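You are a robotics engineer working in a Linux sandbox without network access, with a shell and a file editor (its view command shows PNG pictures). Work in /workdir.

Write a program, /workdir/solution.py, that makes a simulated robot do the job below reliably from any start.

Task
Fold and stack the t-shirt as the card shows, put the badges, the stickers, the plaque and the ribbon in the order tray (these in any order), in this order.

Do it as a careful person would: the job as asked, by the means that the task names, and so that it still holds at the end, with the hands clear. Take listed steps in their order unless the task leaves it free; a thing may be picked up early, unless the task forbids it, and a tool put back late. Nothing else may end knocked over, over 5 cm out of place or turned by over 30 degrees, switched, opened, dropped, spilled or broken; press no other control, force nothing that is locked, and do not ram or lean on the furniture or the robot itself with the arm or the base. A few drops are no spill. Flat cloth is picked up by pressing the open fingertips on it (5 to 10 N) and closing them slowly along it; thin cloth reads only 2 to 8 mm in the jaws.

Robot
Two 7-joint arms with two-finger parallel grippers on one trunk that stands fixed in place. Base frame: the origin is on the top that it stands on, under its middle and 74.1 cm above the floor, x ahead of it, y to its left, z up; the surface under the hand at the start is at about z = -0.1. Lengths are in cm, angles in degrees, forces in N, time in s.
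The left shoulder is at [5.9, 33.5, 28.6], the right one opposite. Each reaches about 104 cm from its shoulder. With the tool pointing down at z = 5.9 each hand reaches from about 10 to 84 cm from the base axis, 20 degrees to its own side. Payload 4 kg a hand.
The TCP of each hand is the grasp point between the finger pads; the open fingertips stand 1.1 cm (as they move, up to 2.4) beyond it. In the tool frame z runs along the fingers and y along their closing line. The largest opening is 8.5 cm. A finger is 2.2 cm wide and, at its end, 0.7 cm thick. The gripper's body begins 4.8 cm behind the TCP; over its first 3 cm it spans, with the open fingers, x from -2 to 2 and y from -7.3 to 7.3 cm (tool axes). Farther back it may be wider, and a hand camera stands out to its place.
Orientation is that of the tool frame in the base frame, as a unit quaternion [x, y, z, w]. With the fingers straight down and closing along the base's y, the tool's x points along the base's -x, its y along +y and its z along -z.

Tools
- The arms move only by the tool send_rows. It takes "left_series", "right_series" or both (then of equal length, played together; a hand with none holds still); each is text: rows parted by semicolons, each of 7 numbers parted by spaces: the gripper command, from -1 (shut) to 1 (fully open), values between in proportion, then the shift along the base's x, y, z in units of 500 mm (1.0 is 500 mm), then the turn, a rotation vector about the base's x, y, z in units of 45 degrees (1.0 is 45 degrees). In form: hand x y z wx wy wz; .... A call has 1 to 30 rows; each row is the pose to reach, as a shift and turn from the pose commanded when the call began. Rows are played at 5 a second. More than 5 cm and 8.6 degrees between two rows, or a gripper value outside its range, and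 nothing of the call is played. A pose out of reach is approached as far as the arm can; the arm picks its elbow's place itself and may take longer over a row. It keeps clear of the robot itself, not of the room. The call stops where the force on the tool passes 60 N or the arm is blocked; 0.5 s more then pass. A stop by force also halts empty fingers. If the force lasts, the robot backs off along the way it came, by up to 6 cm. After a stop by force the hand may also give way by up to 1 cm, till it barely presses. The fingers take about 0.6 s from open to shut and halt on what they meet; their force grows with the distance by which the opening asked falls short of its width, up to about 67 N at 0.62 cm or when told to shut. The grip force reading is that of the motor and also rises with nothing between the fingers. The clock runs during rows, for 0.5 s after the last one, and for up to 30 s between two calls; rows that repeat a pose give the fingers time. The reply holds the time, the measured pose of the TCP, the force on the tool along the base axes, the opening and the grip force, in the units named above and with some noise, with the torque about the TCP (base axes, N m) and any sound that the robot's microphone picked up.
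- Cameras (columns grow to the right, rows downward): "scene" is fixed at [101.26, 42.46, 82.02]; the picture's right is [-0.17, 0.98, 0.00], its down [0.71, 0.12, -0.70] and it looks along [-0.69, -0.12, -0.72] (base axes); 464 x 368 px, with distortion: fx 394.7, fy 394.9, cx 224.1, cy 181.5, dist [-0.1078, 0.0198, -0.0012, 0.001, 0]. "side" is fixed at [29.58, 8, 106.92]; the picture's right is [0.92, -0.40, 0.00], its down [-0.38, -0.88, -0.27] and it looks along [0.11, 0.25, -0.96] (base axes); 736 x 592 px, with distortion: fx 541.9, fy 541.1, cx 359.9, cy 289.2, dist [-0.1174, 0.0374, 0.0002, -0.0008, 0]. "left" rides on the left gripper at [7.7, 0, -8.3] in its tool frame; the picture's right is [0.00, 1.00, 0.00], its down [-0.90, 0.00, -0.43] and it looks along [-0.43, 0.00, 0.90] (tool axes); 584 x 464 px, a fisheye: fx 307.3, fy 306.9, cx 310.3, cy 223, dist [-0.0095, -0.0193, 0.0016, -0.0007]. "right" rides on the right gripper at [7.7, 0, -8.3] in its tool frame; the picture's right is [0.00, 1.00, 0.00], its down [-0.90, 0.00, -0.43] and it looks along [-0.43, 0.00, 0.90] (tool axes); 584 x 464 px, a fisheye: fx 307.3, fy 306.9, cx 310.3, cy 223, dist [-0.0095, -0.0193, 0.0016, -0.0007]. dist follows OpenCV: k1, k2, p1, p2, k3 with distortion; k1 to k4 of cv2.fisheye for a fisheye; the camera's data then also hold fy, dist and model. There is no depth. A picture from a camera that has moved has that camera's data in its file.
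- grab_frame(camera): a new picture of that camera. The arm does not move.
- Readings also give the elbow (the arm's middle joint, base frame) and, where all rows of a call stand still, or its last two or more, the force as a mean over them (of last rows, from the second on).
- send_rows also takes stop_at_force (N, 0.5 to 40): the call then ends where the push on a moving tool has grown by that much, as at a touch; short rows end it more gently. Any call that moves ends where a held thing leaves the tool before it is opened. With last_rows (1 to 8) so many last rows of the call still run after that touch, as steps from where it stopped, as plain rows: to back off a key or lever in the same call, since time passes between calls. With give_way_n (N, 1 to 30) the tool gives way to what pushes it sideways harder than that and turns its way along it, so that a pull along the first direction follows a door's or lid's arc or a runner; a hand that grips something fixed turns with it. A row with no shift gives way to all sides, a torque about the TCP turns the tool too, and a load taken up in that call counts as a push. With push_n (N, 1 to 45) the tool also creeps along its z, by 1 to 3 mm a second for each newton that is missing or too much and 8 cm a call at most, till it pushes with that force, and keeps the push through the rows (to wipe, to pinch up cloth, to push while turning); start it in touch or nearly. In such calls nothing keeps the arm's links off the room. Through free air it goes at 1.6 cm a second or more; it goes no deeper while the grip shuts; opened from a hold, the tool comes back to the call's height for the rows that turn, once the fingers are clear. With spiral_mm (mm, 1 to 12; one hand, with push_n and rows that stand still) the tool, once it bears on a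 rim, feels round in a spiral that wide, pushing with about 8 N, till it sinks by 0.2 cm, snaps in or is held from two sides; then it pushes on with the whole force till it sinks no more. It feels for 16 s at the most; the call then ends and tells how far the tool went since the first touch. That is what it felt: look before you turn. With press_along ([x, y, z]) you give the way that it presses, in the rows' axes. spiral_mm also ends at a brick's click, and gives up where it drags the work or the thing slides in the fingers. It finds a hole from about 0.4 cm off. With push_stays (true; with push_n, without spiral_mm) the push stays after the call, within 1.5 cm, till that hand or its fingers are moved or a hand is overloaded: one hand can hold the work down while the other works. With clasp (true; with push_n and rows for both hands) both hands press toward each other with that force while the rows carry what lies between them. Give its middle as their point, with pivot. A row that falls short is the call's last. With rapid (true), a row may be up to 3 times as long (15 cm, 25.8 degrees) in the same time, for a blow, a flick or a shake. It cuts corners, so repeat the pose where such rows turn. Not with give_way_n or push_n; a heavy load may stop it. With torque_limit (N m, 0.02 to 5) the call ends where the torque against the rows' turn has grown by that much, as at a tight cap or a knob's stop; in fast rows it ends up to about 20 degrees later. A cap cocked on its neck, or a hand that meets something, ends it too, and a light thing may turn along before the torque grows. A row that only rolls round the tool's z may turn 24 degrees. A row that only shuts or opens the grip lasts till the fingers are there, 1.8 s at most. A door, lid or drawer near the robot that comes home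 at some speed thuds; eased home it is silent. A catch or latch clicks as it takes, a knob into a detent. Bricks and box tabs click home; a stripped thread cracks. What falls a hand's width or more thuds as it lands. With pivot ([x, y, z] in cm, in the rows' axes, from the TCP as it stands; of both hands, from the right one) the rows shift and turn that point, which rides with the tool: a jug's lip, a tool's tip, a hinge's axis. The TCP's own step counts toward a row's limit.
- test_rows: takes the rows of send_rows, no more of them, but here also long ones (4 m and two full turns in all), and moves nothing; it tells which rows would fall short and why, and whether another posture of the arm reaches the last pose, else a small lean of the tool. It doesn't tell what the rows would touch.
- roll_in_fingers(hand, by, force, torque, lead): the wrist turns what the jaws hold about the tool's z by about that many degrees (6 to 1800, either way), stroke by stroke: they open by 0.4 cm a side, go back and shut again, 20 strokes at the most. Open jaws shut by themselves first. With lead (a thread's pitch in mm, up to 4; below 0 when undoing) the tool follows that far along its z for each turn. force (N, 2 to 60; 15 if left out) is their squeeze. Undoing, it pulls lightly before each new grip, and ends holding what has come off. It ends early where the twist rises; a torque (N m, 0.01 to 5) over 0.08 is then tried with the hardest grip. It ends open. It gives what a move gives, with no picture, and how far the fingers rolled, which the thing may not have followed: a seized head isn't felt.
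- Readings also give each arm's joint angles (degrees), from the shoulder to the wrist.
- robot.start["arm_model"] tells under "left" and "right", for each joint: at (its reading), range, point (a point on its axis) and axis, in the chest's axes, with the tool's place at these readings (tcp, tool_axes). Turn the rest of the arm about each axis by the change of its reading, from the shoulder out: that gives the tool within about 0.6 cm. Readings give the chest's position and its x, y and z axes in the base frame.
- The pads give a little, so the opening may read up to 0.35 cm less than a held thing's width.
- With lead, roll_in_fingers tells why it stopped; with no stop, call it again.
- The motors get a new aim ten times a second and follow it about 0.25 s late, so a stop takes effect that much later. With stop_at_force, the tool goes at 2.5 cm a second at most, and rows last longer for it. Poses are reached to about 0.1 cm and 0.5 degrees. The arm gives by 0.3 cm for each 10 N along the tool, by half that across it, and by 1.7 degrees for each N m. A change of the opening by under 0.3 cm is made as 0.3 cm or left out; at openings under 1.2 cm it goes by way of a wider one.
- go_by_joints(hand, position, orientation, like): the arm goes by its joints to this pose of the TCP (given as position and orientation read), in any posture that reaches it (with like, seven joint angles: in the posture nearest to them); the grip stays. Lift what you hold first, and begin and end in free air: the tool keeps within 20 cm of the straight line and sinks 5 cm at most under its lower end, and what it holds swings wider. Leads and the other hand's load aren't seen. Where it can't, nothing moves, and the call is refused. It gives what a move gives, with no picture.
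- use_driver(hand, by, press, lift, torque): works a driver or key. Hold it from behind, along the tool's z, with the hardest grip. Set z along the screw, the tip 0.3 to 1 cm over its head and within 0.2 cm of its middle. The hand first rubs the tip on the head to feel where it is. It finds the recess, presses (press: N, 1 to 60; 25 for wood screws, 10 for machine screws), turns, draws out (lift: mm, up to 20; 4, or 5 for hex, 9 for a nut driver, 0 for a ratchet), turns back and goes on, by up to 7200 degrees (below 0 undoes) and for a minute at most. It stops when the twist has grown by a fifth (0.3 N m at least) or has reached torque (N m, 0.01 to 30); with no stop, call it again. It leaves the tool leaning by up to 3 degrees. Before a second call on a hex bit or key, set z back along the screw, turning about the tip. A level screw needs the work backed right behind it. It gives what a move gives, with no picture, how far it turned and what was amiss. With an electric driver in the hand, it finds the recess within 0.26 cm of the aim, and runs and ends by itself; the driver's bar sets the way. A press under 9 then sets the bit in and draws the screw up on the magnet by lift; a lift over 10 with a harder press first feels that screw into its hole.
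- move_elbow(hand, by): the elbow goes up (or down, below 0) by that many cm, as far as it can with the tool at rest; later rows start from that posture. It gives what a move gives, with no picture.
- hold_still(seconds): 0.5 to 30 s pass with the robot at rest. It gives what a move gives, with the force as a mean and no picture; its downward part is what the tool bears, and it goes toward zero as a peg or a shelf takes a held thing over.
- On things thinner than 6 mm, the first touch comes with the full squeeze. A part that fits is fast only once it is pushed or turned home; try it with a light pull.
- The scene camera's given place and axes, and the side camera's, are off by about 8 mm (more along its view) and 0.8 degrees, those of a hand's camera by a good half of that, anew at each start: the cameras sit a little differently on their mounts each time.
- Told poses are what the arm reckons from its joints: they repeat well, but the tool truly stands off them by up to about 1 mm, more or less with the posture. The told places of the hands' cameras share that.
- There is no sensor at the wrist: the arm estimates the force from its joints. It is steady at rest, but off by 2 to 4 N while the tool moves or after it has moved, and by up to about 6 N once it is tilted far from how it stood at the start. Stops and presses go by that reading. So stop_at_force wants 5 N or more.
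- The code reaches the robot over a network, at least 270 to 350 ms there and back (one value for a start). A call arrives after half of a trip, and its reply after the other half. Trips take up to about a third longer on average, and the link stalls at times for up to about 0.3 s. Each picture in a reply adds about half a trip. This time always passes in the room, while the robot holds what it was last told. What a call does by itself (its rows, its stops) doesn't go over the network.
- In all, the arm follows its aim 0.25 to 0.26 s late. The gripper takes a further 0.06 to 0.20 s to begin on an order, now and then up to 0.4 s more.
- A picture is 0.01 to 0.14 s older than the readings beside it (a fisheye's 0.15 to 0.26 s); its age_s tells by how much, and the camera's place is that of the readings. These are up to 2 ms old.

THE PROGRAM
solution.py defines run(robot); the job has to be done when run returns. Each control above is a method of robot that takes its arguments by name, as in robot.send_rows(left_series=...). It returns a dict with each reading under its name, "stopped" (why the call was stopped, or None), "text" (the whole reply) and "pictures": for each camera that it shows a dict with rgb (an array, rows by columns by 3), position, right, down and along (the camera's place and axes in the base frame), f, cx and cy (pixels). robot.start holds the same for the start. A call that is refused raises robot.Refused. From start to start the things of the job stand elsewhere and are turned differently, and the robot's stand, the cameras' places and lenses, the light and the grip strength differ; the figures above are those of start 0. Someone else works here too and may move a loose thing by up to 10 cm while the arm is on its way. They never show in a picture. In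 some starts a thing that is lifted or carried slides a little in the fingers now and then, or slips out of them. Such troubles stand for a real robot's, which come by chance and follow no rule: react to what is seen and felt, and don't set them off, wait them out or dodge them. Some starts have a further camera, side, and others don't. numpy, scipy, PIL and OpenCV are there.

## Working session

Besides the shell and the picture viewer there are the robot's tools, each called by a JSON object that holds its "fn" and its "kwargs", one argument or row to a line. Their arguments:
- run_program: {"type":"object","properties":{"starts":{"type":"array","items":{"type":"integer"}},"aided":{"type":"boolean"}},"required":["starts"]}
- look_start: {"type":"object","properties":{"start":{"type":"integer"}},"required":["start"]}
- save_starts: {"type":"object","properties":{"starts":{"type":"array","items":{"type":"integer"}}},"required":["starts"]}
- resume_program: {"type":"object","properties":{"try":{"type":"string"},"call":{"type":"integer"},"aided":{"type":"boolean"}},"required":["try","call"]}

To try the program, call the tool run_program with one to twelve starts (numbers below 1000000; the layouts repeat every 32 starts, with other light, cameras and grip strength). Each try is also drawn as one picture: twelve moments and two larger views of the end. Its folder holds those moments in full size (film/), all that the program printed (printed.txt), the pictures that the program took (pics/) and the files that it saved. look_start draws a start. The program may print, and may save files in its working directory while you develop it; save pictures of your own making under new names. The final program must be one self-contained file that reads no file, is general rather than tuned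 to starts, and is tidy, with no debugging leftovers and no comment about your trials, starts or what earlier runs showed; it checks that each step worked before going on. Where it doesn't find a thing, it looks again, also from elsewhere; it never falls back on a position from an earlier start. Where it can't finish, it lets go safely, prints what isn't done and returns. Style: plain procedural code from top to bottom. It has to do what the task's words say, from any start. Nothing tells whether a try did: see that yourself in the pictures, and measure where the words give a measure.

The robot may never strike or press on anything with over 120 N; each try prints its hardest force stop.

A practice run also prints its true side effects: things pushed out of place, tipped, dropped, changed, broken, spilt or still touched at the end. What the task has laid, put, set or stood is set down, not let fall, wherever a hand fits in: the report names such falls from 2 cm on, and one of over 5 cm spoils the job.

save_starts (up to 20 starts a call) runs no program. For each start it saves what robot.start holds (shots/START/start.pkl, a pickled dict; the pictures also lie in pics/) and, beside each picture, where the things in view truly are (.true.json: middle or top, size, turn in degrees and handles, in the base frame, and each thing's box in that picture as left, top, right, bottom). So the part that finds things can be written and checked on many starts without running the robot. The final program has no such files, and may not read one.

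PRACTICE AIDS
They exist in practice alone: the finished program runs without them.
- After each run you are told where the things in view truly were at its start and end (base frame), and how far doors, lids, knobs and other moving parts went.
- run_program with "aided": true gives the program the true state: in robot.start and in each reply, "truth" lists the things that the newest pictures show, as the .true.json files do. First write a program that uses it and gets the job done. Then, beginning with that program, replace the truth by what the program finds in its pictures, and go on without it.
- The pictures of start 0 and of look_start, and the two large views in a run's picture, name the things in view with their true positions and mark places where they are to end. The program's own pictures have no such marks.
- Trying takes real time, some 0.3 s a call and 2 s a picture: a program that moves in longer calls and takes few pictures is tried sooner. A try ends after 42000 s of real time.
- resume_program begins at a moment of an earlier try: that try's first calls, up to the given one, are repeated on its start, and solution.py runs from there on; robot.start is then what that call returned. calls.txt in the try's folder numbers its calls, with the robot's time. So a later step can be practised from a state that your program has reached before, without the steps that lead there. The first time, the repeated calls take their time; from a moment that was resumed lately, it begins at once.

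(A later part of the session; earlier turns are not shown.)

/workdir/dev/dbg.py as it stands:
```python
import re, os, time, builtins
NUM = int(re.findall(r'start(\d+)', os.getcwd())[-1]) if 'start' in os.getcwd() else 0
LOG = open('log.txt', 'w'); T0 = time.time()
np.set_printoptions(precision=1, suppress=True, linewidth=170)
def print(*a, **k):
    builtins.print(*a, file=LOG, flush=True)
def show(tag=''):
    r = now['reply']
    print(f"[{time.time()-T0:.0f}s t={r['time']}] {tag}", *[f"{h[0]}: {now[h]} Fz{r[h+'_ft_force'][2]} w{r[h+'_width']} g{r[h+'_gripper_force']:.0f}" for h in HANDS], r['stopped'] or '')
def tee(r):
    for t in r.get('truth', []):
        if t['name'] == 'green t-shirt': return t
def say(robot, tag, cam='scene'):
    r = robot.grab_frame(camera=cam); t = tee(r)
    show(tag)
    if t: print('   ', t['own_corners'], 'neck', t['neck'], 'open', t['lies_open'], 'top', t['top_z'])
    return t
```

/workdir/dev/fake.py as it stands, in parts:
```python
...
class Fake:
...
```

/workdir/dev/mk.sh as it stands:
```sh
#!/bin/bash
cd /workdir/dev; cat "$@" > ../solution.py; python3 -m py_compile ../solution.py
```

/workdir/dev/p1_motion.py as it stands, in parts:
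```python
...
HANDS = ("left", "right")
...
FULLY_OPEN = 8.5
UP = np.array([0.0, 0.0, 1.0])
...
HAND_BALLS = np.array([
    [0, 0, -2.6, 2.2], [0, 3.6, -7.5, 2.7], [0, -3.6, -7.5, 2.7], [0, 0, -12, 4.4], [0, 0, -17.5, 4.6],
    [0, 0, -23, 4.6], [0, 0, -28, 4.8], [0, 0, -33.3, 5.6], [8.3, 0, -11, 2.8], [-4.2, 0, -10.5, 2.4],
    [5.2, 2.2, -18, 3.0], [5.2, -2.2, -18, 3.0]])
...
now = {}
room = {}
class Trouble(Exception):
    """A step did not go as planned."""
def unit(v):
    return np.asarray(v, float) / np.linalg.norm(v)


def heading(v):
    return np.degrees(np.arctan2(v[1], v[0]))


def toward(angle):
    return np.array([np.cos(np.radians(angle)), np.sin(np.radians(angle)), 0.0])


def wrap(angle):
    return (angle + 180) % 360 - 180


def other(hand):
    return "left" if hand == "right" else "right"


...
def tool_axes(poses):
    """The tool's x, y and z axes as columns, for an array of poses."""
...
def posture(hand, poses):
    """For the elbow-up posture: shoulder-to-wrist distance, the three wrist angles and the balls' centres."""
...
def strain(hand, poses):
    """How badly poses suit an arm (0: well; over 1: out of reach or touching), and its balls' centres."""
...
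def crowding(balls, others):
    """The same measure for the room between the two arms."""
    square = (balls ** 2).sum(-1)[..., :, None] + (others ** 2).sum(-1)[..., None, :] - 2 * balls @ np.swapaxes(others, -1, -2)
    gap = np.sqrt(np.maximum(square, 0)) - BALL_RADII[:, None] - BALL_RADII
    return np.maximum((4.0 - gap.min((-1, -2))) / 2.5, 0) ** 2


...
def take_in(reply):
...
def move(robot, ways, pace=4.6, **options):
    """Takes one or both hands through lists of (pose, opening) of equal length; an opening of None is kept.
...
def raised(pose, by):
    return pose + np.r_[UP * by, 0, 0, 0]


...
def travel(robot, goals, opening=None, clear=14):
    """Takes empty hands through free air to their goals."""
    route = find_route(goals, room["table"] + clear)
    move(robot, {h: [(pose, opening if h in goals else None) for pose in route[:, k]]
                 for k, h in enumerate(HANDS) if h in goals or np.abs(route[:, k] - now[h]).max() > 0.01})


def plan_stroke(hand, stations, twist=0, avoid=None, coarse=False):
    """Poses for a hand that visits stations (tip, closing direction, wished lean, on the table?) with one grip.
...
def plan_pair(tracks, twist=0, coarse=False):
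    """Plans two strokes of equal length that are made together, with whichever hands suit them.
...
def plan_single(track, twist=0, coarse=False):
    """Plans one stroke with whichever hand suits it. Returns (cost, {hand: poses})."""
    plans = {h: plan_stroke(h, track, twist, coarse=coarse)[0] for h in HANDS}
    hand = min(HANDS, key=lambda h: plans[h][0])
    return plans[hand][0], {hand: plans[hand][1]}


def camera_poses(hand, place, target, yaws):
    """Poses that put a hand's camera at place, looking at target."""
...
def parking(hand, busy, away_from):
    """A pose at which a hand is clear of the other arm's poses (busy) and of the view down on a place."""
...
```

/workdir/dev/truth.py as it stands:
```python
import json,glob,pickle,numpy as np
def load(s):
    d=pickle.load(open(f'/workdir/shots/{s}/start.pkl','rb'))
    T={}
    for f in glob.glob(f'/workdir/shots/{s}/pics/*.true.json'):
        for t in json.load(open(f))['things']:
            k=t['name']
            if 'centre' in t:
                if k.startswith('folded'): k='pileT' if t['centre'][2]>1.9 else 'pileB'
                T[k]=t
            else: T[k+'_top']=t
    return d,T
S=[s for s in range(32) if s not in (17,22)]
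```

```bash
cd /workdir/dev; cat > e6.py <<'E'
O = np.zeros(3)
def look(robot, c, tag, height=44):
    best = None
    for h in HANDS:
        for yaw in range(0, 360, 30):
            P = camera_poses(h, c - toward(yaw) * 2 + UP * height, c + toward(yaw) * 8, [yaw])
            cost = 10 * strain(h, P)[0][0] + np.linalg.norm((P[0] - now[h]) * [1, 1, 1, .4, .4, .4]) * .01
            if best is None or cost < best[0]: best = cost, h, P
    _, h, P = best
    travel(robot, {h: P[0], other(h): parking(other(h), P, c)}, FULLY_OPEN)
    return say(robot, tag, h)
def seat(pose):
    z = tool_axes(pose)[:, 0]
    return raised(pose, 1.0 * abs(z[2]))
def take(robot, plans, inward, w, lift=2.0, park=None):
    goals = {h: raised(p[0], 9) for h, p in plans.items()}
    if len(plans) == 1:
        h = list(plans)[0]
        goals[other(h)] = parking(other(h), np.r_[plans[h], [goals[h]]], plans[h][:, :3].mean(0)) if park is None else park
    travel(robot, goals, w)
    ways = {}
    for h, p in plans.items():
        b = seat(p[0]); at = lambda s, dz: b + np.r_[-inward[h] * s * w / 2 + UP * dz, 0, 0, 0]
        dr = .5 * (w / 8) ** 2 if w > 5 else 0
        ways[h] = [(at(1, 1.3), w), (at(1, -.12 - dr), w), (at(1, -.15 - dr), w), (at(.72, -.15 - dr / 2), w * .72), (at(1.3 / w, -.12), 1.3), (at(0, -.09), 0), (at(0, -.05), 0), (at(0, 0), 0), (at(0, lift), 0)]
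    move(robot, ways); show('taken')
    print('    elbows', [np.array(now['reply'][h + '_elbow']) - posture(h, now[h])[4][len(HAND_BALLS) + 3] for h in HANDS])
def let_go(robot, away, w=2.0):
    hs = list(away)
    at = lambda h, s, dz: now[h] + np.r_[away[h] * s + UP * dz, 0, 0, 0]
    move(robot, {h: [(at(h, .1, 0), w), (at(h, .5, 0), w), (at(h, 1, .1), w), (at(h, 3, 1.5), w), (at(h, 3, 11), w)] for h in hs}, pace=[4, 4, 4, 1.5, 4.5]); show('let go')
def arc(p0, p1, closing, lean, end=.7, high=.36):
    d = p1 - p0; L = np.linalg.norm(d)
    return [(p0, closing, O, True)] + [(p0 + d * s + UP * (end + L * high * z), closing, unit(d) * -lean * k, False) for s, z, k in [(.12, .55, 0), (.4, 1, .3), (.72, .8, .7), (.95, .25, 1), (1, 0, 1)]]
def fold(robot, tracks, w, tag):
    if len(tracks) == 2: cost, plans, idx = plan_pair(tracks, 23)
    else:
        cost, plans = plan_single(tracks[0], 23); idx = {h: 0 for h in plans}
    print(tag, 'cost', round(cost, 1), idx)
    if cost > 12: raise Trouble('cost')
    inward = {h: unit((tracks[i][-1][0] - tracks[i][0][0]) * [1, 1, 0]) for h, i in idx.items()}
    take(robot, plans, inward, w, 1.0)
    move(robot, {h: [(seat(q), 0) for q in p[1:]] for h, p in plans.items()}, pace=3); show(tag + ' held')
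    let_go(robot, inward)
def run(robot):
    try: run2(robot)
    except Trouble as e: show('TROUBLE ' + str(e))
def run2(robot):
    take_in(robot.start); now['opening'] = {h: FULLY_OPEN for h in HANDS}
    k = NUM // 32 % 12
    T = {t['name']: t for t in robot.start['truth'] if 'centre' in t}
    pile = max((t for t in robot.start['truth'] if t['name'].startswith('folded')), key=lambda t: t['centre'][2])
    z0 = room['table'] = T['badges']['foot_top_z'][0]
    room['card'] = (np.array([55.5, -19, 0]), unit([-1, -.08, 0]), 20); room['wall'] = (np.array([70, 0, 0]), np.array([-1, 0, 0]))
    flat = lambda p: np.array([p[0], p[1], z0])
    t = tee(robot.start); c = flat(t['centre']); A, B = flat(t['own_corners'][2]), flat(t['own_corners'][3])
    def lay(starts, closings, hem, v, span, hang, drag, lean, TURN):
        side = np.cross(v, UP)
        tracks = []
        for p, cl, s in zip(starts, closings, (1, -1)):
            e = hem + side * s * span / 2
            tracks.append([(p, cl, O, True), (p + UP * 15, cl, O, False)] + [(e + v * x + UP * z, cl + TURN, v * lean * q, False) for x, z, q in [(hang * .3, hang + 6, 0), (-drag, hang + 4, 0), (-drag + 1, hang + .5, 0), (hang * .5, hang * .5 - drag * .3, .5), (hang - 1, 2, 1), (hang, .8, 1)]])
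        return tracks
    ia, ib = unit(c - A), unit(c - B)
    tr = lay([B + ib * 2, A + ia * 2.5], [heading(ib), heading(ia)], np.array([45, 4, z0]), np.array([-1., 0, 0]), 36, 26.5, 3, 0, wrap(90 - heading(B - A)))
    cost, plans, idx = plan_pair(tr); print('lay1', cost, idx)
    if cost > 10: raise Trouble('cost')
    take(robot, plans, {h: (ib, ia)[i] for h, i in idx.items()}, 4)
    move(robot, {h: [(q, 0) for q in p[1:]] for h, p in plans.items()}, pace=4); show('laid')
    let_go(robot, {h: np.array([-.3, 0, 0]) for h in plans}, 3)
    t = look(robot, np.array([33, 4, z0]), 'lay1')
    H = sorted((flat(p) for p in t['own_corners'][:2]), key=lambda p: -p[1]); side = unit(H[0] - H[1]); v = np.cross(UP, side)
    e = 2.0; w = 3.0
    drag = [4, 8][k // 6]
    tr = lay([H[0] + v * e - side * 1.5, H[1] + v * e + side * 1.5], [heading(v)] * 2, np.array([35, 28, z0]), np.array([0, -1., 0]), 27, 38.5, drag, 20, wrap(90 - heading(v)))
    tr = [tr[0][:2] + tr[1][2:], tr[1][:2] + tr[0][2:]]
    cost, plans, idx = plan_pair(tr); print('lay2', cost, idx)
    if cost > 10: raise Trouble('cost')
    take(robot, plans, {h: v for h in plans}, w)
    move(robot, {h: [(q, 0) for q in p[1:4]] for h, p in plans.items()}, pace=4.5); say(robot, 'hung')
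    move(robot, {h: [(seat(q), 0) for q in p[4:]] for h, p in plans.items()}, pace=3.5); show('laid')
    let_go(robot, {h: np.array([0, -1., 0]) for h in plans})
    C = np.array([35, 9, z0])
    t = look(robot, C, 'lay2')
    oc = [flat(p) for p in t['own_corners']]; hem = (oc[0] + oc[1]) / 2; v = np.array([0, 1., 0]); u = np.cross(v, UP)
    L = (flat(t['neck']) - hem) @ v
    lean = [0, -30][k // 3 % 2]; e, w = [(2, 3), (1.4, 2.5)][k // 6]
    for s in (1, -1):
        hc = max(oc[:2], key=lambda p: s * p @ u); sl = max(oc[2:], key=lambda p: s * p @ u)
        tracks = []
        for p in (sl - s * u * (e + .5) - v * .3, hc - s * u * e + v * 1.6):
            tracks.append(arc(p, p - 2 * s * u * (s * (p - hem) @ u - 9.0), heading(u), lean))
        for group in [[tracks], [tracks[:1], tracks[1:]], [tracks[1:], tracks[:1]]][k % 3]:
            fold(robot, group, w, 'side')
            t = look(robot, C, 'side', 40)
        oc = [flat(p) for p in t['own_corners']]
    if k % 4 == 3: fold(robot, [arc(hem + v * 2.2, hem + v * (L - 3), heading(v), lean, 1.3, .42)], 3.5, 'hem')
    else: fold(robot, [arc(hem + v * 2.2 + u * s * 7, hem + v * (L - 3) + u * s * 7, heading(v), lean, 1.3, .42) for s in (1, -1)], 3.5, 'hem')
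    t = look(robot, C + v * 10, 'hem', 32)
    top = hem + v * (flat(t['neck']) - hem)[1]
    pc = np.array(pile['corners']); P = flat(pile['centre'])
    ends = sorted(pc, key=lambda p: p[0]); pv = unit(flat(ends[2] + ends[3] - ends[0] - ends[1]) * [1, 1, 0])
    e, w = [(3.5, 5), (5.5, 7.5)][k % 2]
    g = top - v * e; a = heading(v); b = heading(-pv)
    end = P + pv * (10 - e / 2 - .5)
    best = None
    for b2 in (a + (b - a) % 360, a + (b - a) % 360 - 360):
        st = [(g, a, O, True), (g - v * 6 + UP * 12, a, O, False), (g - v * 10 + UP * 26, a + (b2 - a) / 3, O, False), ((g + end) / 2 + UP * 26, a + (b2 - a) * 2 / 3, O, False), (end - pv * 18 + UP * 25, b2, -pv * 30, False), (end - pv * 18 + UP * 21.5, b2, -pv * 30, False), (end - pv * 6 + UP * 13.5, b2, O, False), (end - pv * 1 + UP * 6.5, b2, pv * 45, False), (end + UP * 5.2, b2, pv * 45, False)]
        cost, p, _ = plan_stroke('right', st)[0]
        if best is None or cost < best[0]: best = cost, p
    print('transfer', best)
    if best[0] > 12: raise Trouble('cost')
    take(robot, {'right': best[1]}, {'right': -v}, w, park=np.array([35, 56, 30, 180, -25, 0.]))
    move(robot, {'right': [(q, 0) for q in best[1][1:3]]}, pace=4); say(robot, 'hung', 'left')
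    move(robot, {'right': [(seat(q), 0) for q in best[1][3:]]}, pace=[4, 4, 3, 3, 3, 3]); say(robot, 'laid')
    let_go(robot, {'right': pv}, 3)
    look(robot, P, 'end', 32)
E
./mk.sh p1_motion.py dbg.py e6.py
cat > dry.py <<'E'
import runpy,sys,time
sys.path.insert(0,'/workdir/dev')
from fake import *
seq=[[[41.5,24,1],[45,-6,0],[18,-14,0],[20,24,0]]]+[[[49.5,-10,1],[20.2,-10.5,1],[14.5,19,0],[56,22,0]]]*20
def tr(s):
    s.n+=1
    return [dict(name='green t-shirt',own_corners=seq[s.n-1],neck=[33,30,0],lies_open=.9,top_z=3)]
f=Fake(11,tr); g=runpy.run_path('/workdir/solution.py'); f.g=g
g['run'].__globals__['NUM']=int(sys.argv[1])*32
g['run'](f)
E
mkdir -p /tmp/d; cd /tmp/d; for k in 0 4; do time python3 /workdir/dev/dry.py $k; grep -v elbows log.txt | grep -v neck | cut -c1-170; done
```

```text
lay1 1.226055302032926 {'left': 0, 'right': 1}
[0s t=10.6] taken l: [ 23.2  -6.4   2.  240.7   0.    0. ] Fz0.0 w0.4 g0 r: [ 36.4 -15.3   2.  231.3   0.   -0. ] Fz0.0 w0.4 g0 
[0s t=17.4] laid l: [ 18.5  22.    0.8 185.1  13.6  16.3] Fz0.0 w0.4 g0 r: [ 18.5 -14.    0.8 175.7  -6.9   8. ] Fz0.0 w0.4 g0 
[0s t=19.8] let go l: [ 17.6  22.   11.8 185.1  13.6  16.3] Fz0.0 w2.9999900000000004 g0 r: [ 17.6 -14.   11.8 175.7  -6.9   8. ] Fz0.0 w2.9999900000000004 g0 
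[0s t=22.0] lay1 l: [ 31.4  44.8  22.  205.   -0.   -0. ] Fz0.0 w8.5 g0 r: [ 29.8   4.   31.9 180.   -0.  -12.7] Fz0.0 w8.5 g0 
lay2 13.63712348959736 {'left': 1, 'right': 0}
[0s t=22.0] TROUBLE cost l: [ 31.4  44.8  22.  205.   -0.   -0. ] Fz0.0 w8.5 g0 r: [ 29.8   4.   31.9 180.   -0.  -12.7] Fz0.0 w8.5 g0 
lay1 1.226055302032926 {'left': 0, 'right': 1}
[0s t=10.6] taken l: [ 23.2  -6.4   2.  240.7   0.    0. ] Fz0.0 w0.4 g0 r: [ 36.4 -15.3   2.  231.3   0.   -0. ] Fz0.0 w0.4 g0 
[0s t=17.4] laid l: [ 18.5  22.    0.8 185.1  13.6  16.3] Fz0.0 w0.4 g0 r: [ 18.5 -14.    0.8 175.7  -6.9   8. ] Fz0.0 w0.4 g0 
[0s t=19.8] let go l: [ 17.6  22.   11.8 185.1  13.6  16.3] Fz0.0 w2.9999900000000004 g0 r: [ 17.6 -14.   11.8 175.7  -6.9   8. ] Fz0.0 w2.9999900000000004 g0 
[0s t=22.0] lay1 l: [ 31.4  44.8  22.  205.   -0.   -0. ] Fz0.0 w8.5 g0 r: [ 29.8   4.   31.9 180.   -0.  -12.7] Fz0.0 w8.5 g0 
lay2 13.63712348959736 {'left': 1, 'right': 0}
[0s t=22.0] TROUBLE cost l: [ 31.4  44.8  22.  205.   -0.   -0. ] Fz0.0 w8.5 g0 r: [ 29.8   4.   31.9 180.   -0.  -12.7] Fz0.0 w8.5 g0 
real	0m0.785s
user	0m0.788s
sys	0m0.078s

real	0m0.580s
user	0m0.747s
sys	0m0.036s
```

```bash
cd /workdir/dev; cat >> dbg.py <<'E'
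def why(tracks, twist=0):
    for order in ((0, 1), (1, 0)):
        P = {}
        for h, i in zip(HANDS, order):
            c, P[h], b = plan_stroke(h, tracks[i], twist)[0]
            sp, sw, fl, ro, _ = posture(h, P[h])
            print('  why', h, i, round(c, 1), 'strain', strain(h, P[h])[0], 'span', sp, 'flex', fl, 'roll', ro)
        print('  crowd', crowding(*[posture(h, P[h])[4] for h in HANDS]))
E
sed -i "s/print('lay2', cost, idx)/print('lay2', cost, idx); why(tr)/" e6.py; ./mk.sh p1_motion.py dbg.py e6.py; cd /tmp/d;  python3 /workdir/dev/dry.py 0; grep -A6 "^lay2" log.txt
```

```text
lay2 13.63712348959736 {'left': 1, 'right': 0}
  why left 0 0.4 strain [0. 0. 0. 0. 0. 0. 0. 0.] span [35.7 40.5 64.3 63.6 61.1 56.6 61.5 62.3] flex [ 20.4  49.   98.8 102.7  95.9  72.2  64.2  64.7] roll [-114.3 -114.3  -22.8   -1.3   -2.7  -38.3  -78.4  -78.5]
  why right 1 0.5 strain [0. 0. 0. 0. 0. 0. 0. 0.] span [46.7 50.5 68.4 69.6 69.6 45.1 29.5 28.8] flex [ 34.3  56.9 103.6  84.2  87.9  46.8  25.6  23.7] roll [-59.2 -59.2  71.8  77.6  81.4  63.3 -11.7 -18.5]
  crowd [ 0.   0.   0.2  5.6  8.   0.  18.3 18.2]
  why left 1 0.0 strain [0. 0. 0. 0. 0. 0. 0. 0.] span [53.  56.3 54.3 49.8 46.5 40.5 56.3 57.2] flex [ 42.6  63.  104.6 104.6  98.5  62.2  66.7  66.8] roll [-142.3 -142.3  -46.9   -3.7   -7.4  -65.5  -77.2  -77.4]
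  why right 0 1.7 strain [0. 0. 0. 0. 0. 0. 0. 0.] span [64.9 67.7 67.8 67.9 67.5 60.  41.9 41.1] flex [61.5 80.2 79.2 57.7 58.6 63.9 28.2 26.4] roll [-38.  -38.   47.4  64.5  58.3  36.9  93.8  98.3]
  crowd [ 8.9 10.2  0.   0.   0.   0.   3.   3.4]
```

```bash
cd /workdir/dev; python3 - <<'E'
s=open('e6.py').read()
s=s.replace("np.array([35, 28, z0]), np.array([0, -1., 0]), 27, 38.5, drag, 20, wrap(90 - heading(v)))","C + V * 19, -V, 27, 38.5, drag, 15, wrap(heading(V) - heading(v)))")
s=s.replace("    drag = [4, 8][k // 6]\n","    drag = [4, 8][k // 6]; C = np.array([CX, CY, z0]); V = toward(CA)\n")
s=s.replace("let_go(robot, {h: np.array([0, -1., 0]) for h in plans})\n    C = np.array([35, 9, z0])","let_go(robot, {h: -V for h in plans})")
s=s.replace("v = np.array([0, 1., 0]); u","v = V; u").replace("v * (flat(t['neck']) - hem)[1]","v * ((flat(t['neck']) - hem) @ v)")
s=s.replace("O = np.zeros(3)","O = np.zeros(3); CX, CY, CA = 38, 14, 60")
s=s.replace("; why(tr)","")
open('e6.py','w').write(s)
E
./mk.sh p1_motion.py dbg.py e6.py
cat > dry.py <<'E'
import runpy,sys,time
sys.path.insert(0,'/workdir/dev')
from fake import *
k,CX,CY,CA=map(int,sys.argv[1:5])
v=np.array([np.cos(np.radians(CA)),np.sin(np.radians(CA)),0]);u=np.cross(v,[0,0,1]);C=np.array([CX,CY,0])
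seq=[[[41.5,24,1],[45,-6,0],[18,-14,0],[20,24,0]]]+[[C-19.5*v+14.7*u,C-19.5*v-14.7*u,C+12*v+21.5*u,C+12*v-21.5*u]]*20
def tr(s):
    s.n+=1
    return [dict(name='green t-shirt',own_corners=seq[s.n-1],neck=C+20*v,lies_open=.9,top_z=3)]
f=Fake(11,tr); g=runpy.run_path('/workdir/solution.py'); f.g=g
g['run'].__globals__.update(NUM=k*32,CX=CX,CY=CY,CA=CA)
g['run'](f)
E
cd /tmp/d; for a in "38 14 60" "36 12 70" "38 17 45" "34 9 90" "36 16 125" "38 20 135"; do echo "== $a"; python3 /workdir/dev/dry.py 3 $a; grep -E "cost|^lay|TROUBLE|transfer" log.txt | cut -c1-70 | tr '\n' ';'; echo; done
```

```text
== 38 14 60
lay1 1.226055302032926 {'left': 0, 'right': 1};lay2 25.157867904520423 {'left': 1, 'right': 0};[0s t=22.0] TROUBLE cost l: [ 31.4  44.8  22.  205.   -0.   -0. ] Fz0.;
== 36 12 70
lay1 1.226055302032926 {'left': 0, 'right': 1};lay2 12.12051126033468 {'left': 1, 'right': 0};[0s t=22.0] TROUBLE cost l: [ 31.4  44.8  22.  205.   -0.   -0. ] Fz0.;
== 38 17 45
lay1 1.226055302032926 {'left': 0, 'right': 1};lay2 84.91495179707957 {'left': 1, 'right': 0};[0s t=22.0] TROUBLE cost l: [ 31.4  44.8  22.  205.   -0.   -0. ] Fz0.;
== 34 9 90
lay1 1.226055302032926 {'left': 0, 'right': 1};lay2 12.210939951459313 {'left': 1, 'right': 0};[0s t=22.0] TROUBLE cost l: [ 31.4  44.8  22.  205.   -0.   -0. ] Fz0.;
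== 36 16 125
lay1 1.226055302032926 {'left': 0, 'right': 1};lay2 1.3644305613122287 {'left': 0, 'right': 1};side cost 0.9 {'left': 0, 'right': 1};side cost 0.8 {'left': 0, 'right': 1};hem cost 0.4 {'right': 0};transfer (np.float64(0.0390625), array([[ 27.7,  27.9,   0. , 395. ,  ;
== 38 20 135
lay1 1.226055302032926 {'left': 0, 'right': 1};lay2 1.0077348579691512 {'left': 0, 'right': 1};side cost 1.4 {'left': 0, 'right': 1};side cost 0.9 {'left': 0, 'right': 1};hem cost 0.8 {'right': 0};transfer (np.float64(0.20852623456790126), array([[ 27.7,  30.3,   0. ;
```

```bash
cd /workdir/dev; sed -i 's/CX, CY, CA = 38, 14, 60/CX, CY, CA = 37, 19, 132/' e6.py; ./mk.sh p1_motion.py dbg.py e6.py; cd /tmp/d; for k in 0 1 5 9; do python3 /workdir/dev/dry.py $k 37 19 132; grep -E "cost|^lay|TROUBLE|transfer| end " log.txt | cut -c1-50 | tr '\n' ';'; echo; done
```

```text
lay1 1.226055302032926 {'left': 0, 'right': 1};lay2 0.9997410184187239 {'left': 0, 'right': 1};side cost 0.6 {'left': 0, 'right': 1};side cost 0.9 {'left': 0, 'right': 1};hem cost 1.0 {'left': 0, 'right': 1};transfer (np.float64(0.046875), array([[ 26. ,  31;[2s t=119.4] end l: [ 35.  56.  30. 180. -25.   0.;
lay1 1.226055302032926 {'left': 0, 'right': 1};lay2 0.9997410184187239 {'left': 0, 'right': 1};side cost 0.1 {'left': 0};side cost 0.1 {'left': 0};side cost 0.0 {'right': 0};side cost 0.0 {'left': 0};hem cost 1.0 {'left': 0, 'right': 1};transfer (np.float64(0.0614997791768082), array([[;[1s t=142.8] end l: [ 35.  56.  30. 180. -25.  -0.;
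lay1 1.226055302032926 {'left': 0, 'right': 1};lay2 0.9997410184187239 {'left': 0, 'right': 1};side cost 0.5 {'right': 0};side cost 0.4 {'left': 0};side cost 0.0 {'right': 0};side cost 0.5 {'right': 0};hem cost 3.5 {'left': 0, 'right': 1};transfer (np.float64(0.0614997791768082), array([[;[1s t=142.2] end l: [ 35.  56.  30. 180. -25.  -0.;
lay1 1.226055302032926 {'left': 0, 'right': 1};lay2 10.796325151788734 {'left': 0, 'right': 1};[0s t=22.0] TROUBLE cost l: [ 31.4  44.8  22.  205;
```

```bash
cd /workdir/dev; sed -i 's/CX, CY, CA = 37, 19, 132/CX, CY, CA = 39, 19, 126/; s/drag = \[4, 8\]/drag = [3, 6]/' e6.py; ./mk.sh p1_motion.py dbg.py e6.py; cd /tmp/d; for k in 0 3 9 11; do python3 /workdir/dev/dry.py $k 39 19 126; grep -E "cost|^lay|TROUBLE|transfer| end " log.txt | cut -c1-50 | tr '\n' ';'; echo; done
```

```text
lay1 1.226055302032926 {'left': 0, 'right': 1};lay2 1.2388457788992278 {'left': 0, 'right': 1};side cost 0.5 {'left': 0, 'right': 1};side cost 1.5 {'left': 0, 'right': 1};hem cost 1.5 {'left': 0, 'right': 1};transfer (np.float64(0.04321540591762162), array([;[2s t=118.0] end l: [ 35.  56.  30. 180. -25.  -0.;
lay1 1.226055302032926 {'left': 0, 'right': 1};lay2 1.2388457788992278 {'left': 0, 'right': 1};side cost 1.3 {'left': 0, 'right': 1};side cost 1.6 {'left': 0, 'right': 1};hem cost 0.7 {'right': 0};transfer (np.float64(0.046875), array([[ 30.5,  30;[1s t=111.8] end l: [ 35.  56.  30. 180. -25.   0.;
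lay1 1.226055302032926 {'left': 0, 'right': 1};lay2 1.3406841557742437 {'left': 0, 'right': 1};side cost 1.2 {'left': 0, 'right': 1};side cost 1.6 {'left': 0, 'right': 1};hem cost 2.5 {'left': 0, 'right': 1};transfer (np.float64(0.046875), array([[ 30.5,  30;[2s t=112.8] end l: [ 35.  56.  30. 180. -25.  -0.;
lay1 1.226055302032926 {'left': 0, 'right': 1};lay2 1.3406841557742437 {'left': 0, 'right': 1};side cost 0.6 {'right': 0};side cost 0.4 {'left': 0};side cost 0.1 {'right': 0};side cost 0.6 {'right': 0};hem cost 0.7 {'right': 0};transfer (np.float64(0.046875), array([[ 30.5,  30;[1s t=140.8] end l: [ 35.  56.  30. 180. -25.  -0.;
```

```bash
cd /workdir/dev; sed -i 's/CX, CY, CA = 39, 19, 126/CX, CY, CA = 38, 19, 126/; s/{h: -V for h in plans}/{h: -V * .5 for h in plans}/' e6.py; ./mk.sh p1_motion.py dbg.py e6.py; cd /tmp/d; for k in 9; do python3 /workdir/dev/dry.py $k 38 19 126; grep -E "cost|^lay|TROUBLE|transfer| end " log.txt | cut -c1-50 | tr '\n' ';'; echo; done
```

```text
lay1 1.226055302032926 {'left': 0, 'right': 1};lay2 1.5629951997005858 {'left': 0, 'right': 1};side cost 1.0 {'left': 0, 'right': 1};side cost 1.9 {'left': 0, 'right': 1};hem cost 2.4 {'left': 0, 'right': 1};transfer (np.float64(0.04436727087198934), array([;[2s t=113.2] end l: [ 35.  56.  30. 180. -25.  -0.;
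```

{"fn": "run_program", "kwargs": {
  "starts": [11,43,75,107,139,171,203,235,267,299,331,363],
  "aided": true
}}

```text
start 11: the program ran to its end; ended at 124 s after 38 calls; force stops 0; side effects: tee is still touched; picture: runs/009_start11/film.png
truly, at the start (base frame, cm): green t-shirt middle [29.7, -10.0, 3.2], its own corners (two of the hem, then the upper outer ends) [[22.7, -13.8, 0.1], [28.9, -10.0, 0.1], [38.3, -16.9, 0.1], [21.5, -5.4, 0.1]], the middle of its top edge [38.2, -8.6, 0.5], 20% lying open; badges middle [31.2, -39.1, 1.4], turned 3.0 degrees; order tray top [49.3, -44.0, 0.4], turned -87.0 degrees; stickers middle [35.2, -47.8, 1.5], turned -79.0 degrees; plaque middle [33.4, -57.1, 1.0], turned -25.0 degrees; ribbon middle [23.8, -64.1, 1.3], turned -82.0 degrees; order tray middle [49.3, -44.0, 1.4], turned -87.0 degrees; folded green t-shirt middle [13.1, -50.8, 3.0]; folded green t-shirt middle [13.5, -50.1, 1.0]
truly, at the end (base frame, cm): green t-shirt middle [16.8, -26.7, 15.6], its own corners (two of the hem, then the upper outer ends) [[14.7, -29.4, 20.9], [15.8, -29.9, 20.4], [19.7, -29.6, 14.1], [13.8, -26.1, 12.2]], the middle of its top edge [15.5, -27.0, 24.9], 13% lying open; badges middle [31.2, -39.1, 1.4], turned 3.0 degrees; order tray top [49.3, -44.0, 0.4], turned -87.0 degrees; stickers middle [35.2, -47.8, 1.5], turned -79.0 degrees; plaque middle [33.4, -57.1, 1.0], turned -25.0 degrees; ribbon middle [23.8, -64.1, 1.3], turned -82.0 degrees; folded green t-shirt middle [13.1, -50.8, 3.0]; folded green t-shirt middle [13.5, -50.1, 1.0]

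start 43: the program ran to its end; ended at 102 s after 34 calls; force stops 0; side effects: none; picture: runs/009_start43/film.png
truly, at the start (base frame, cm): green t-shirt middle [29.7, -10.0, 3.2], its own corners (two of the hem, then the upper outer ends) [[22.7, -13.8, 0.1], [28.9, -10.0, 0.1], [38.3, -16.9, 0.1], [21.5, -5.4, 0.1]], the middle of its top edge [38.2, -8.6, 0.5], 20% lying open; badges middle [31.3, -39.1, 1.4], turned 3.0 degrees; order tray top [49.4, -43.9, 0.4], turned -87.0 degrees; stickers middle [35.2, -47.8, 1.5], turned -79.0 degrees; plaque middle [33.4, -57.0, 1.0], turned -25.0 degrees; ribbon middle [23.9, -64.1, 1.3], turned -82.0 degrees; order tray middle [49.4, -43.9, 1.4], turned -87.0 degrees; folded green t-shirt middle [13.1, -50.7, 3.0]; folded green t-shirt middle [13.6, -50.1, 1.0]
truly, at the end (base frame, cm): green t-shirt middle [36.8, 20.4, 0.8], its own corners (two of the hem, then the upper outer ends) [[57.1, 6.6, 0.7], [35.6, -4.2, 1.0], [23.8, 24.2, 2.1], [31.7, 28.1, 1.9]], the middle of its top edge [25.5, 36.4, 0.2], 60% lying open; badges middle [31.3, -39.1, 1.4], turned 3.0 degrees; order tray top [49.4, -43.9, 0.4], turned -87.0 degrees; stickers middle [35.2, -47.8, 1.5], turned -79.0 degrees; plaque middle [33.4, -57.0, 1.0], turned -25.0 degrees; ribbon middle [23.9, -64.1, 1.3], turned -82.0 degrees

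start 75: the program ran to its end; ended at 64 s after 18 calls; force stops 0; side effects: tee is still touched; picture: runs/009_start75/film.png
truly, at the start (base frame, cm): green t-shirt middle [29.7, -10.0, 3.2], its own corners (two of the hem, then the upper outer ends) [[22.7, -13.8, 0.1], [28.9, -10.0, 0.1], [38.3, -16.9, 0.1], [21.5, -5.4, 0.1]], the middle of its top edge [38.2, -8.6, 0.5], 20% lying open; badges middle [31.3, -39.1, 1.4], turned 3.0 degrees; order tray top [49.4, -43.9, 0.4], turned -87.0 degrees; stickers middle [35.2, -47.8, 1.5], turned -79.0 degrees; plaque middle [33.4, -57.0, 1.0], turned -25.0 degrees; ribbon middle [23.9, -64.1, 1.3], turned -82.0 degrees; folded green t-shirt middle [13.1, -50.7, 3.0]; folded green t-shirt middle [13.6, -50.1, 1.0]
truly, at the end (base frame, cm): green t-shirt middle [37.6, 20.5, 0.5], its own corners (two of the hem, then the upper outer ends) [[62.1, 10.5, 1.2], [38.7, -5.7, 0.3], [18.9, 18.1, 0.1], [45.5, 37.9, 0.1]], the middle of its top edge [25.5, 36.2, 0.2], 89% lying open; badges middle [31.3, -39.1, 1.4], turned 3.0 degrees; order tray top [49.4, -43.9, 0.4], turned -87.0 degrees; stickers middle [35.2, -47.8, 1.5], turned -79.0 degrees; plaque middle [33.4, -57.0, 1.0], turned -25.0 degrees; ribbon middle [23.9, -64.1, 1.3], turned -82.0 degrees

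start 107: the program ran to its end; ended at 67 s after 18 calls; force stops 0; side effects: tee is still touched; picture: runs/009_start107/film.png
truly, at the start (base frame, cm): green t-shirt middle [29.7, -10.0, 3.2], its own corners (two of the hem, then the upper outer ends) [[22.7, -13.8, 0.1], [28.9, -10.0, 0.1], [38.3, -16.9, 0.1], [21.5, -5.4, 0.1]], the middle of its top edge [38.2, -8.6, 0.5], 20% lying open; badges middle [31.3, -39.1, 1.4], turned 3.0 degrees; order tray top [49.4, -43.9, 0.4], turned -87.0 degrees; stickers middle [35.2, -47.8, 1.5], turned -79.0 degrees; plaque middle [33.4, -57.0, 1.0], turned -25.0 degrees; ribbon middle [23.9, -64.1, 1.3], turned -82.0 degrees; order tray middle [49.4, -43.9, 1.4], turned -87.0 degrees; folded green t-shirt middle [13.1, -50.7, 3.0]
truly, at the end (base frame, cm): green t-shirt middle [35.4, 18.6, 0.8], its own corners (two of the hem, then the upper outer ends) [[53.5, 5.4, 3.7], [37.8, -7.0, 0.5], [17.3, 15.3, 0.1], [30.5, 28.7, 4.7]], the middle of its top edge [25.5, 35.8, 0.2], 74% lying open; badges middle [31.3, -39.1, 1.4], turned 3.0 degrees; order tray top [49.4, -43.9, 0.4], turned -87.0 degrees; stickers middle [35.2, -47.8, 1.5], turned -79.0 degrees; plaque middle [33.4, -57.0, 1.0], turned -25.0 degrees; ribbon middle [23.9, -64.1, 1.3], turned -82.0 degrees

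start 139: the program ran to its end; ended at 65 s after 19 calls; force stops 0; side effects: tee is still touched; picture: runs/009_start139/film.png
truly, at the start (base frame, cm): green t-shirt middle [29.7, -10.0, 3.2], its own corners (two of the hem, then the upper outer ends) [[22.7, -13.8, 0.1], [28.9, -10.0, 0.1], [38.3, -16.9, 0.1], [21.5, -5.4, 0.1]], the middle of its top edge [38.2, -8.6, 0.5], 20% lying open; badges middle [31.3, -39.1, 1.4], turned 3.0 degrees; order tray top [49.4, -43.9, 0.4], turned -87.0 degrees; stickers middle [35.2, -47.8, 1.5], turned -79.0 degrees; plaque middle [33.4, -57.0, 1.0], turned -25.0 degrees; ribbon middle [23.9, -64.1, 1.3], turned -82.0 degrees; order tray middle [49.4, -43.9, 1.4], turned -87.0 degrees; folded green t-shirt middle [13.1, -50.7, 3.0]; folded green t-shirt middle [13.6, -50.1, 1.0]
truly, at the end (base frame, cm): green t-shirt middle [35.3, 18.6, 0.6], its own corners (two of the hem, then the upper outer ends) [[54.7, 4.9, 1.0], [37.9, -6.2, 0.8], [14.6, 14.9, 0.1], [32.5, 27.5, 1.3]], the middle of its top edge [25.4, 35.8, 0.1], 74% lying open; badges middle [31.3, -39.1, 1.4], turned 3.0 degrees; order tray top [49.4, -43.9, 0.4], turned -87.0 degrees; stickers middle [35.2, -47.8, 1.5], turned -79.0 degrees; plaque middle [33.4, -57.0, 1.0], turned -25.0 degrees; ribbon middle [23.9, -64.1, 1.3], turned -82.0 degrees

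start 171: the program ran to its end; ended at 155 s after 50 calls; force stops 0; side effects: tee is still touched; picture: runs/009_start171/film.png
truly, at the start (base frame, cm): green t-shirt middle [29.7, -10.0, 3.2], its own corners (two of the hem, then the upper outer ends) [[22.7, -13.8, 0.1], [28.9, -10.0, 0.1], [38.3, -16.9, 0.1], [21.5, -5.4, 0.1]], the middle of its top edge [38.2, -8.6, 0.5], 20% lying open; badges middle [31.2, -39.1, 1.4], turned 3.0 degrees; order tray top [49.3, -44.0, 0.4], turned -87.0 degrees; stickers middle [35.2, -47.8, 1.5], turned -79.0 degrees; plaque middle [33.4, -57.1, 1.0], turned -25.0 degrees; ribbon middle [23.8, -64.1, 1.3], turned -82.0 degrees; order tray middle [49.3, -44.0, 1.4], turned -87.0 degrees; folded green t-shirt middle [13.1, -50.8, 3.0]; folded green t-shirt middle [13.5, -50.1, 1.0]
truly, at the end (base frame, cm): green t-shirt middle [15.8, -26.1, 15.6], its own corners (two of the hem, then the upper outer ends) [[13.5, -30.4, 20.6], [16.5, -29.4, 25.7], [17.6, -22.5, 15.7], [15.5, -24.0, 15.3]], the middle of its top edge [15.4, -27.9, 23.7], 12% lying open; badges middle [31.2, -39.1, 1.4], turned 3.0 degrees; order tray top [49.3, -44.0, 0.4], turned -87.0 degrees; stickers middle [35.2, -47.8, 1.5], turned -79.0 degrees; plaque middle [33.4, -57.1, 1.0], turned -25.0 degrees; ribbon middle [23.8, -64.1, 1.3], turned -82.0 degrees; folded green t-shirt middle [13.1, -50.8, 3.0]; folded green t-shirt middle [13.5, -50.1, 1.0]

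start 203: the program ran to its end; ended at 74 s after 23 calls; force stops 0; side effects: none; picture: runs/009_start203/film.png
truly, at the start (base frame, cm): green t-shirt middle [29.7, -10.0, 3.2], its own corners (two of the hem, then the upper outer ends) [[22.7, -13.8, 0.1], [28.9, -10.0, 0.1], [38.3, -16.9, 0.1], [21.5, -5.4, 0.1]], the middle of its top edge [38.2, -8.6, 0.5], 20% lying open; badges middle [31.3, -39.1, 1.4], turned 3.0 degrees; order tray top [49.4, -43.9, 0.4], turned -87.0 degrees; stickers middle [35.2, -47.8, 1.5], turned -79.0 degrees; plaque middle [33.4, -57.0, 1.0], turned -25.0 degrees; ribbon middle [23.9, -64.1, 1.3], turned -82.0 degrees; folded green t-shirt middle [13.1, -50.7, 3.0]; folded green t-shirt middle [13.6, -50.1, 1.0]
truly, at the end (base frame, cm): green t-shirt middle [35.1, 18.8, 0.6], its own corners (two of the hem, then the upper outer ends) [[49.7, 3.1, 2.1], [37.5, -6.8, 0.8], [16.6, 16.1, 0.1], [31.2, 31.2, 1.1]], the middle of its top edge [25.7, 36.3, 0.2], 72% lying open; badges middle [31.3, -39.1, 1.4], turned 3.0 degrees; order tray top [49.4, -43.9, 0.4], turned -87.0 degrees; stickers middle [35.2, -47.8, 1.5], turned -79.0 degrees; plaque middle [33.4, -57.0, 1.0], turned -25.0 degrees; ribbon middle [23.9, -64.1, 1.3], turned -82.0 degrees; order tray middle [49.4, -43.9, 1.4], turned -87.0 degrees

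start 235: the program ran to its end; ended at 77 s after 24 calls; force stops 0; side effects: none; picture: runs/009_start235/film.png
truly, at the start (base frame, cm): green t-shirt middle [29.7, -10.0, 3.2], its own corners (two of the hem, then the upper outer ends) [[22.7, -13.8, 0.1], [28.9, -10.0, 0.1], [38.3, -16.9, 0.1], [21.5, -5.4, 0.1]], the middle of its top edge [38.2, -8.6, 0.5], 20% lying open; badges middle [31.3, -39.1, 1.4], turned 3.0 degrees; order tray top [49.4, -43.9, 0.4], turned -87.0 degrees; stickers middle [35.2, -47.8, 1.5], turned -79.0 degrees; plaque middle [33.4, -57.0, 1.0], turned -25.0 degrees; ribbon middle [23.9, -64.1, 1.3], turned -82.0 degrees; order tray middle [49.4, -43.9, 1.4], turned -87.0 degrees; folded green t-shirt middle [13.1, -50.7, 3.0]; folded green t-shirt middle [13.6, -50.1, 1.0]
truly, at the end (base frame, cm): green t-shirt middle [35.2, 18.6, 0.6], its own corners (two of the hem, then the upper outer ends) [[56.8, 6.4, 0.8], [37.8, -6.5, 0.5], [18.2, 16.1, 0.1], [28.1, 26.6, 1.7]], the middle of its top edge [25.1, 35.9, 0.1], 75% lying open; badges middle [31.3, -39.1, 1.4], turned 3.0 degrees; order tray top [49.4, -43.9, 0.4], turned -87.0 degrees; stickers middle [35.2, -47.8, 1.5], turned -79.0 degrees; plaque middle [33.4, -57.0, 1.0], turned -25.0 degrees; ribbon middle [23.9, -64.1, 1.3], turned -82.0 degrees; order tray middle [49.4, -43.9, 1.4], turned -87.0 degrees

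start 267: the program ran to its end; ended at 161 s after 50 calls; force stops 0; side effects: tee is still touched; picture: runs/009_start267/film.png
truly, at the start (base frame, cm): green t-shirt middle [29.7, -10.0, 3.2], its own corners (two of the hem, then the upper outer ends) [[22.7, -13.8, 0.1], [28.9, -10.0, 0.1], [38.3, -16.9, 0.1], [21.5, -5.4, 0.1]], the middle of its top edge [38.2, -8.6, 0.5], 20% lying open; badges middle [31.2, -39.1, 1.4], turned 3.0 degrees; order tray top [49.3, -44.0, 0.4], turned -87.0 degrees; stickers middle [35.2, -47.8, 1.5], turned -79.0 degrees; plaque middle [33.4, -57.1, 1.0], turned -25.0 degrees; ribbon middle [23.8, -64.1, 1.3], turned -82.0 degrees; folded green t-shirt middle [13.1, -50.8, 3.0]; folded green t-shirt middle [13.5, -50.1, 1.0]
truly, at the end (base frame, cm): green t-shirt middle [15.8, -26.0, 16.3], its own corners (two of the hem, then the upper outer ends) [[12.0, -27.3, 24.6], [14.3, -28.6, 23.9], [18.5, -27.5, 11.7], [14.2, -23.9, 15.5]], the middle of its top edge [16.5, -27.5, 25.3], 11% lying open; badges middle [31.2, -39.1, 1.4], turned 3.0 degrees; order tray top [49.3, -44.0, 0.4], turned -87.0 degrees; stickers middle [35.2, -47.8, 1.5], turned -79.0 degrees; plaque middle [33.4, -57.1, 1.0], turned -25.0 degrees; ribbon middle [23.8, -64.1, 1.3], turned -82.0 degrees; folded green t-shirt middle [13.1, -50.8, 3.0]; folded green t-shirt middle [13.5, -50.1, 1.0]

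start 299: the program ran to its end; ended at 67 s after 19 calls; force stops 0; side effects: tee is still touched; picture: runs/009_start299/film.png
truly, at the start (base frame, cm): green t-shirt middle [29.7, -10.0, 3.2], its own corners (two of the hem, then the upper outer ends) [[22.7, -13.8, 0.1], [28.9, -10.0, 0.1], [38.3, -16.9, 0.1], [21.5, -5.4, 0.1]], the middle of its top edge [38.2, -8.6, 0.5], 20% lying open; badges middle [31.3, -39.1, 1.4], turned 3.0 degrees; order tray top [49.4, -43.9, 0.4], turned -87.0 degrees; stickers middle [35.2, -47.8, 1.5], turned -79.0 degrees; plaque middle [33.4, -57.0, 1.0], turned -25.0 degrees; ribbon middle [23.9, -64.1, 1.3], turned -82.0 degrees; order tray middle [49.4, -43.9, 1.4], turned -87.0 degrees; folded green t-shirt middle [13.1, -50.7, 3.0]; folded green t-shirt middle [13.6, -50.1, 1.0]
truly, at the end (base frame, cm): green t-shirt middle [35.3, 18.8, 0.7], its own corners (two of the hem, then the upper outer ends) [[53.9, 5.7, 2.0], [38.2, -6.2, 1.3], [16.7, 15.8, 0.2], [31.3, 28.0, 1.2]], the middle of its top edge [25.8, 36.3, 0.3], 72% lying open; badges middle [31.3, -39.1, 1.4], turned 3.0 degrees; order tray top [49.4, -43.9, 0.4], turned -87.0 degrees; stickers middle [35.2, -47.8, 1.5], turned -79.0 degrees; plaque middle [33.4, -57.0, 1.0], turned -25.0 degrees; ribbon middle [23.9, -64.1, 1.3], turned -82.0 degrees

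start 331: the program ran to its end; ended at 156 s after 50 calls; force stops 0; side effects: tee is still touched; picture: runs/009_start331/film.png
truly, at the start (base frame, cm): green t-shirt middle [29.7, -10.0, 3.2], its own corners (two of the hem, then the upper outer ends) [[22.7, -13.8, 0.1], [28.9, -10.0, 0.1], [38.3, -16.9, 0.1], [21.5, -5.4, 0.1]], the middle of its top edge [38.2, -8.6, 0.5], 20% lying open; badges middle [31.3, -39.1, 1.4], turned 3.0 degrees; order tray top [49.4, -43.9, 0.4], turned -87.0 degrees; stickers middle [35.2, -47.8, 1.5], turned -79.0 degrees; plaque middle [33.4, -57.0, 1.0], turned -25.0 degrees; ribbon middle [23.9, -64.1, 1.3], turned -82.0 degrees; order tray middle [49.4, -43.9, 1.4], turned -87.0 degrees; folded green t-shirt middle [13.1, -50.7, 3.0]; folded green t-shirt middle [13.6, -50.1, 1.0]
truly, at the end (base frame, cm): green t-shirt middle [15.5, -27.6, 10.9], its own corners (two of the hem, then the upper outer ends) [[14.6, -23.4, 12.6], [17.3, -22.5, 8.5], [17.5, -30.1, 11.4], [10.3, -27.4, 12.8]], the middle of its top edge [15.7, -29.5, 24.8], 14% lying open; badges middle [31.3, -39.1, 1.4], turned 3.0 degrees; order tray top [49.4, -43.9, 0.4], turned -87.0 degrees; stickers middle [35.2, -47.8, 1.5], turned -79.0 degrees; plaque middle [33.4, -57.0, 1.0], turned -25.0 degrees; ribbon middle [23.9, -64.1, 1.3], turned -82.0 degrees; folded green t-shirt middle [13.1, -50.7, 3.0]; folded green t-shirt middle [13.6, -50.1, 1.0]

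start 363: the program ran to its end; ended at 81 s after 25 calls; force stops 0; side effects: none; picture: runs/009_start363/film.png
truly, at the start (base frame, cm): green t-shirt middle [29.7, -10.0, 3.2], its own corners (two of the hem, then the upper outer ends) [[22.7, -13.8, 0.1], [28.9, -10.0, 0.1], [38.3, -16.9, 0.1], [21.5, -5.4, 0.1]], the middle of its top edge [38.2, -8.6, 0.5], 20% lying open; badges middle [31.3, -39.1, 1.4], turned 3.0 degrees; order tray top [49.4, -43.9, 0.4], turned -87.0 degrees; stickers middle [35.2, -47.8, 1.5], turned -79.0 degrees; plaque middle [33.4, -57.0, 1.0], turned -25.0 degrees; ribbon middle [23.9, -64.1, 1.3], turned -82.0 degrees; order tray middle [49.4, -43.9, 1.4], turned -87.0 degrees; folded green t-shirt middle [13.1, -50.7, 3.0]; folded green t-shirt middle [13.6, -50.1, 1.0]
truly, at the end (base frame, cm): green t-shirt middle [37.1, 19.5, 0.6], its own corners (two of the hem, then the upper outer ends) [[51.9, 3.9, 1.1], [38.0, -6.4, 0.3], [16.6, 15.6, 0.2], [51.3, 38.5, 0.4]], the middle of its top edge [26.0, 36.1, 0.2], 85% lying open; badges middle [31.3, -39.1, 1.4], turned 3.0 degrees; order tray top [49.4, -43.9, 0.4], turned -87.0 degrees; stickers middle [35.2, -47.8, 1.5], turned -79.0 degrees; plaque middle [33.4, -57.0, 1.0], turned -25.0 degrees; ribbon middle [23.9, -64.1, 1.3], turned -82.0 degrees
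```

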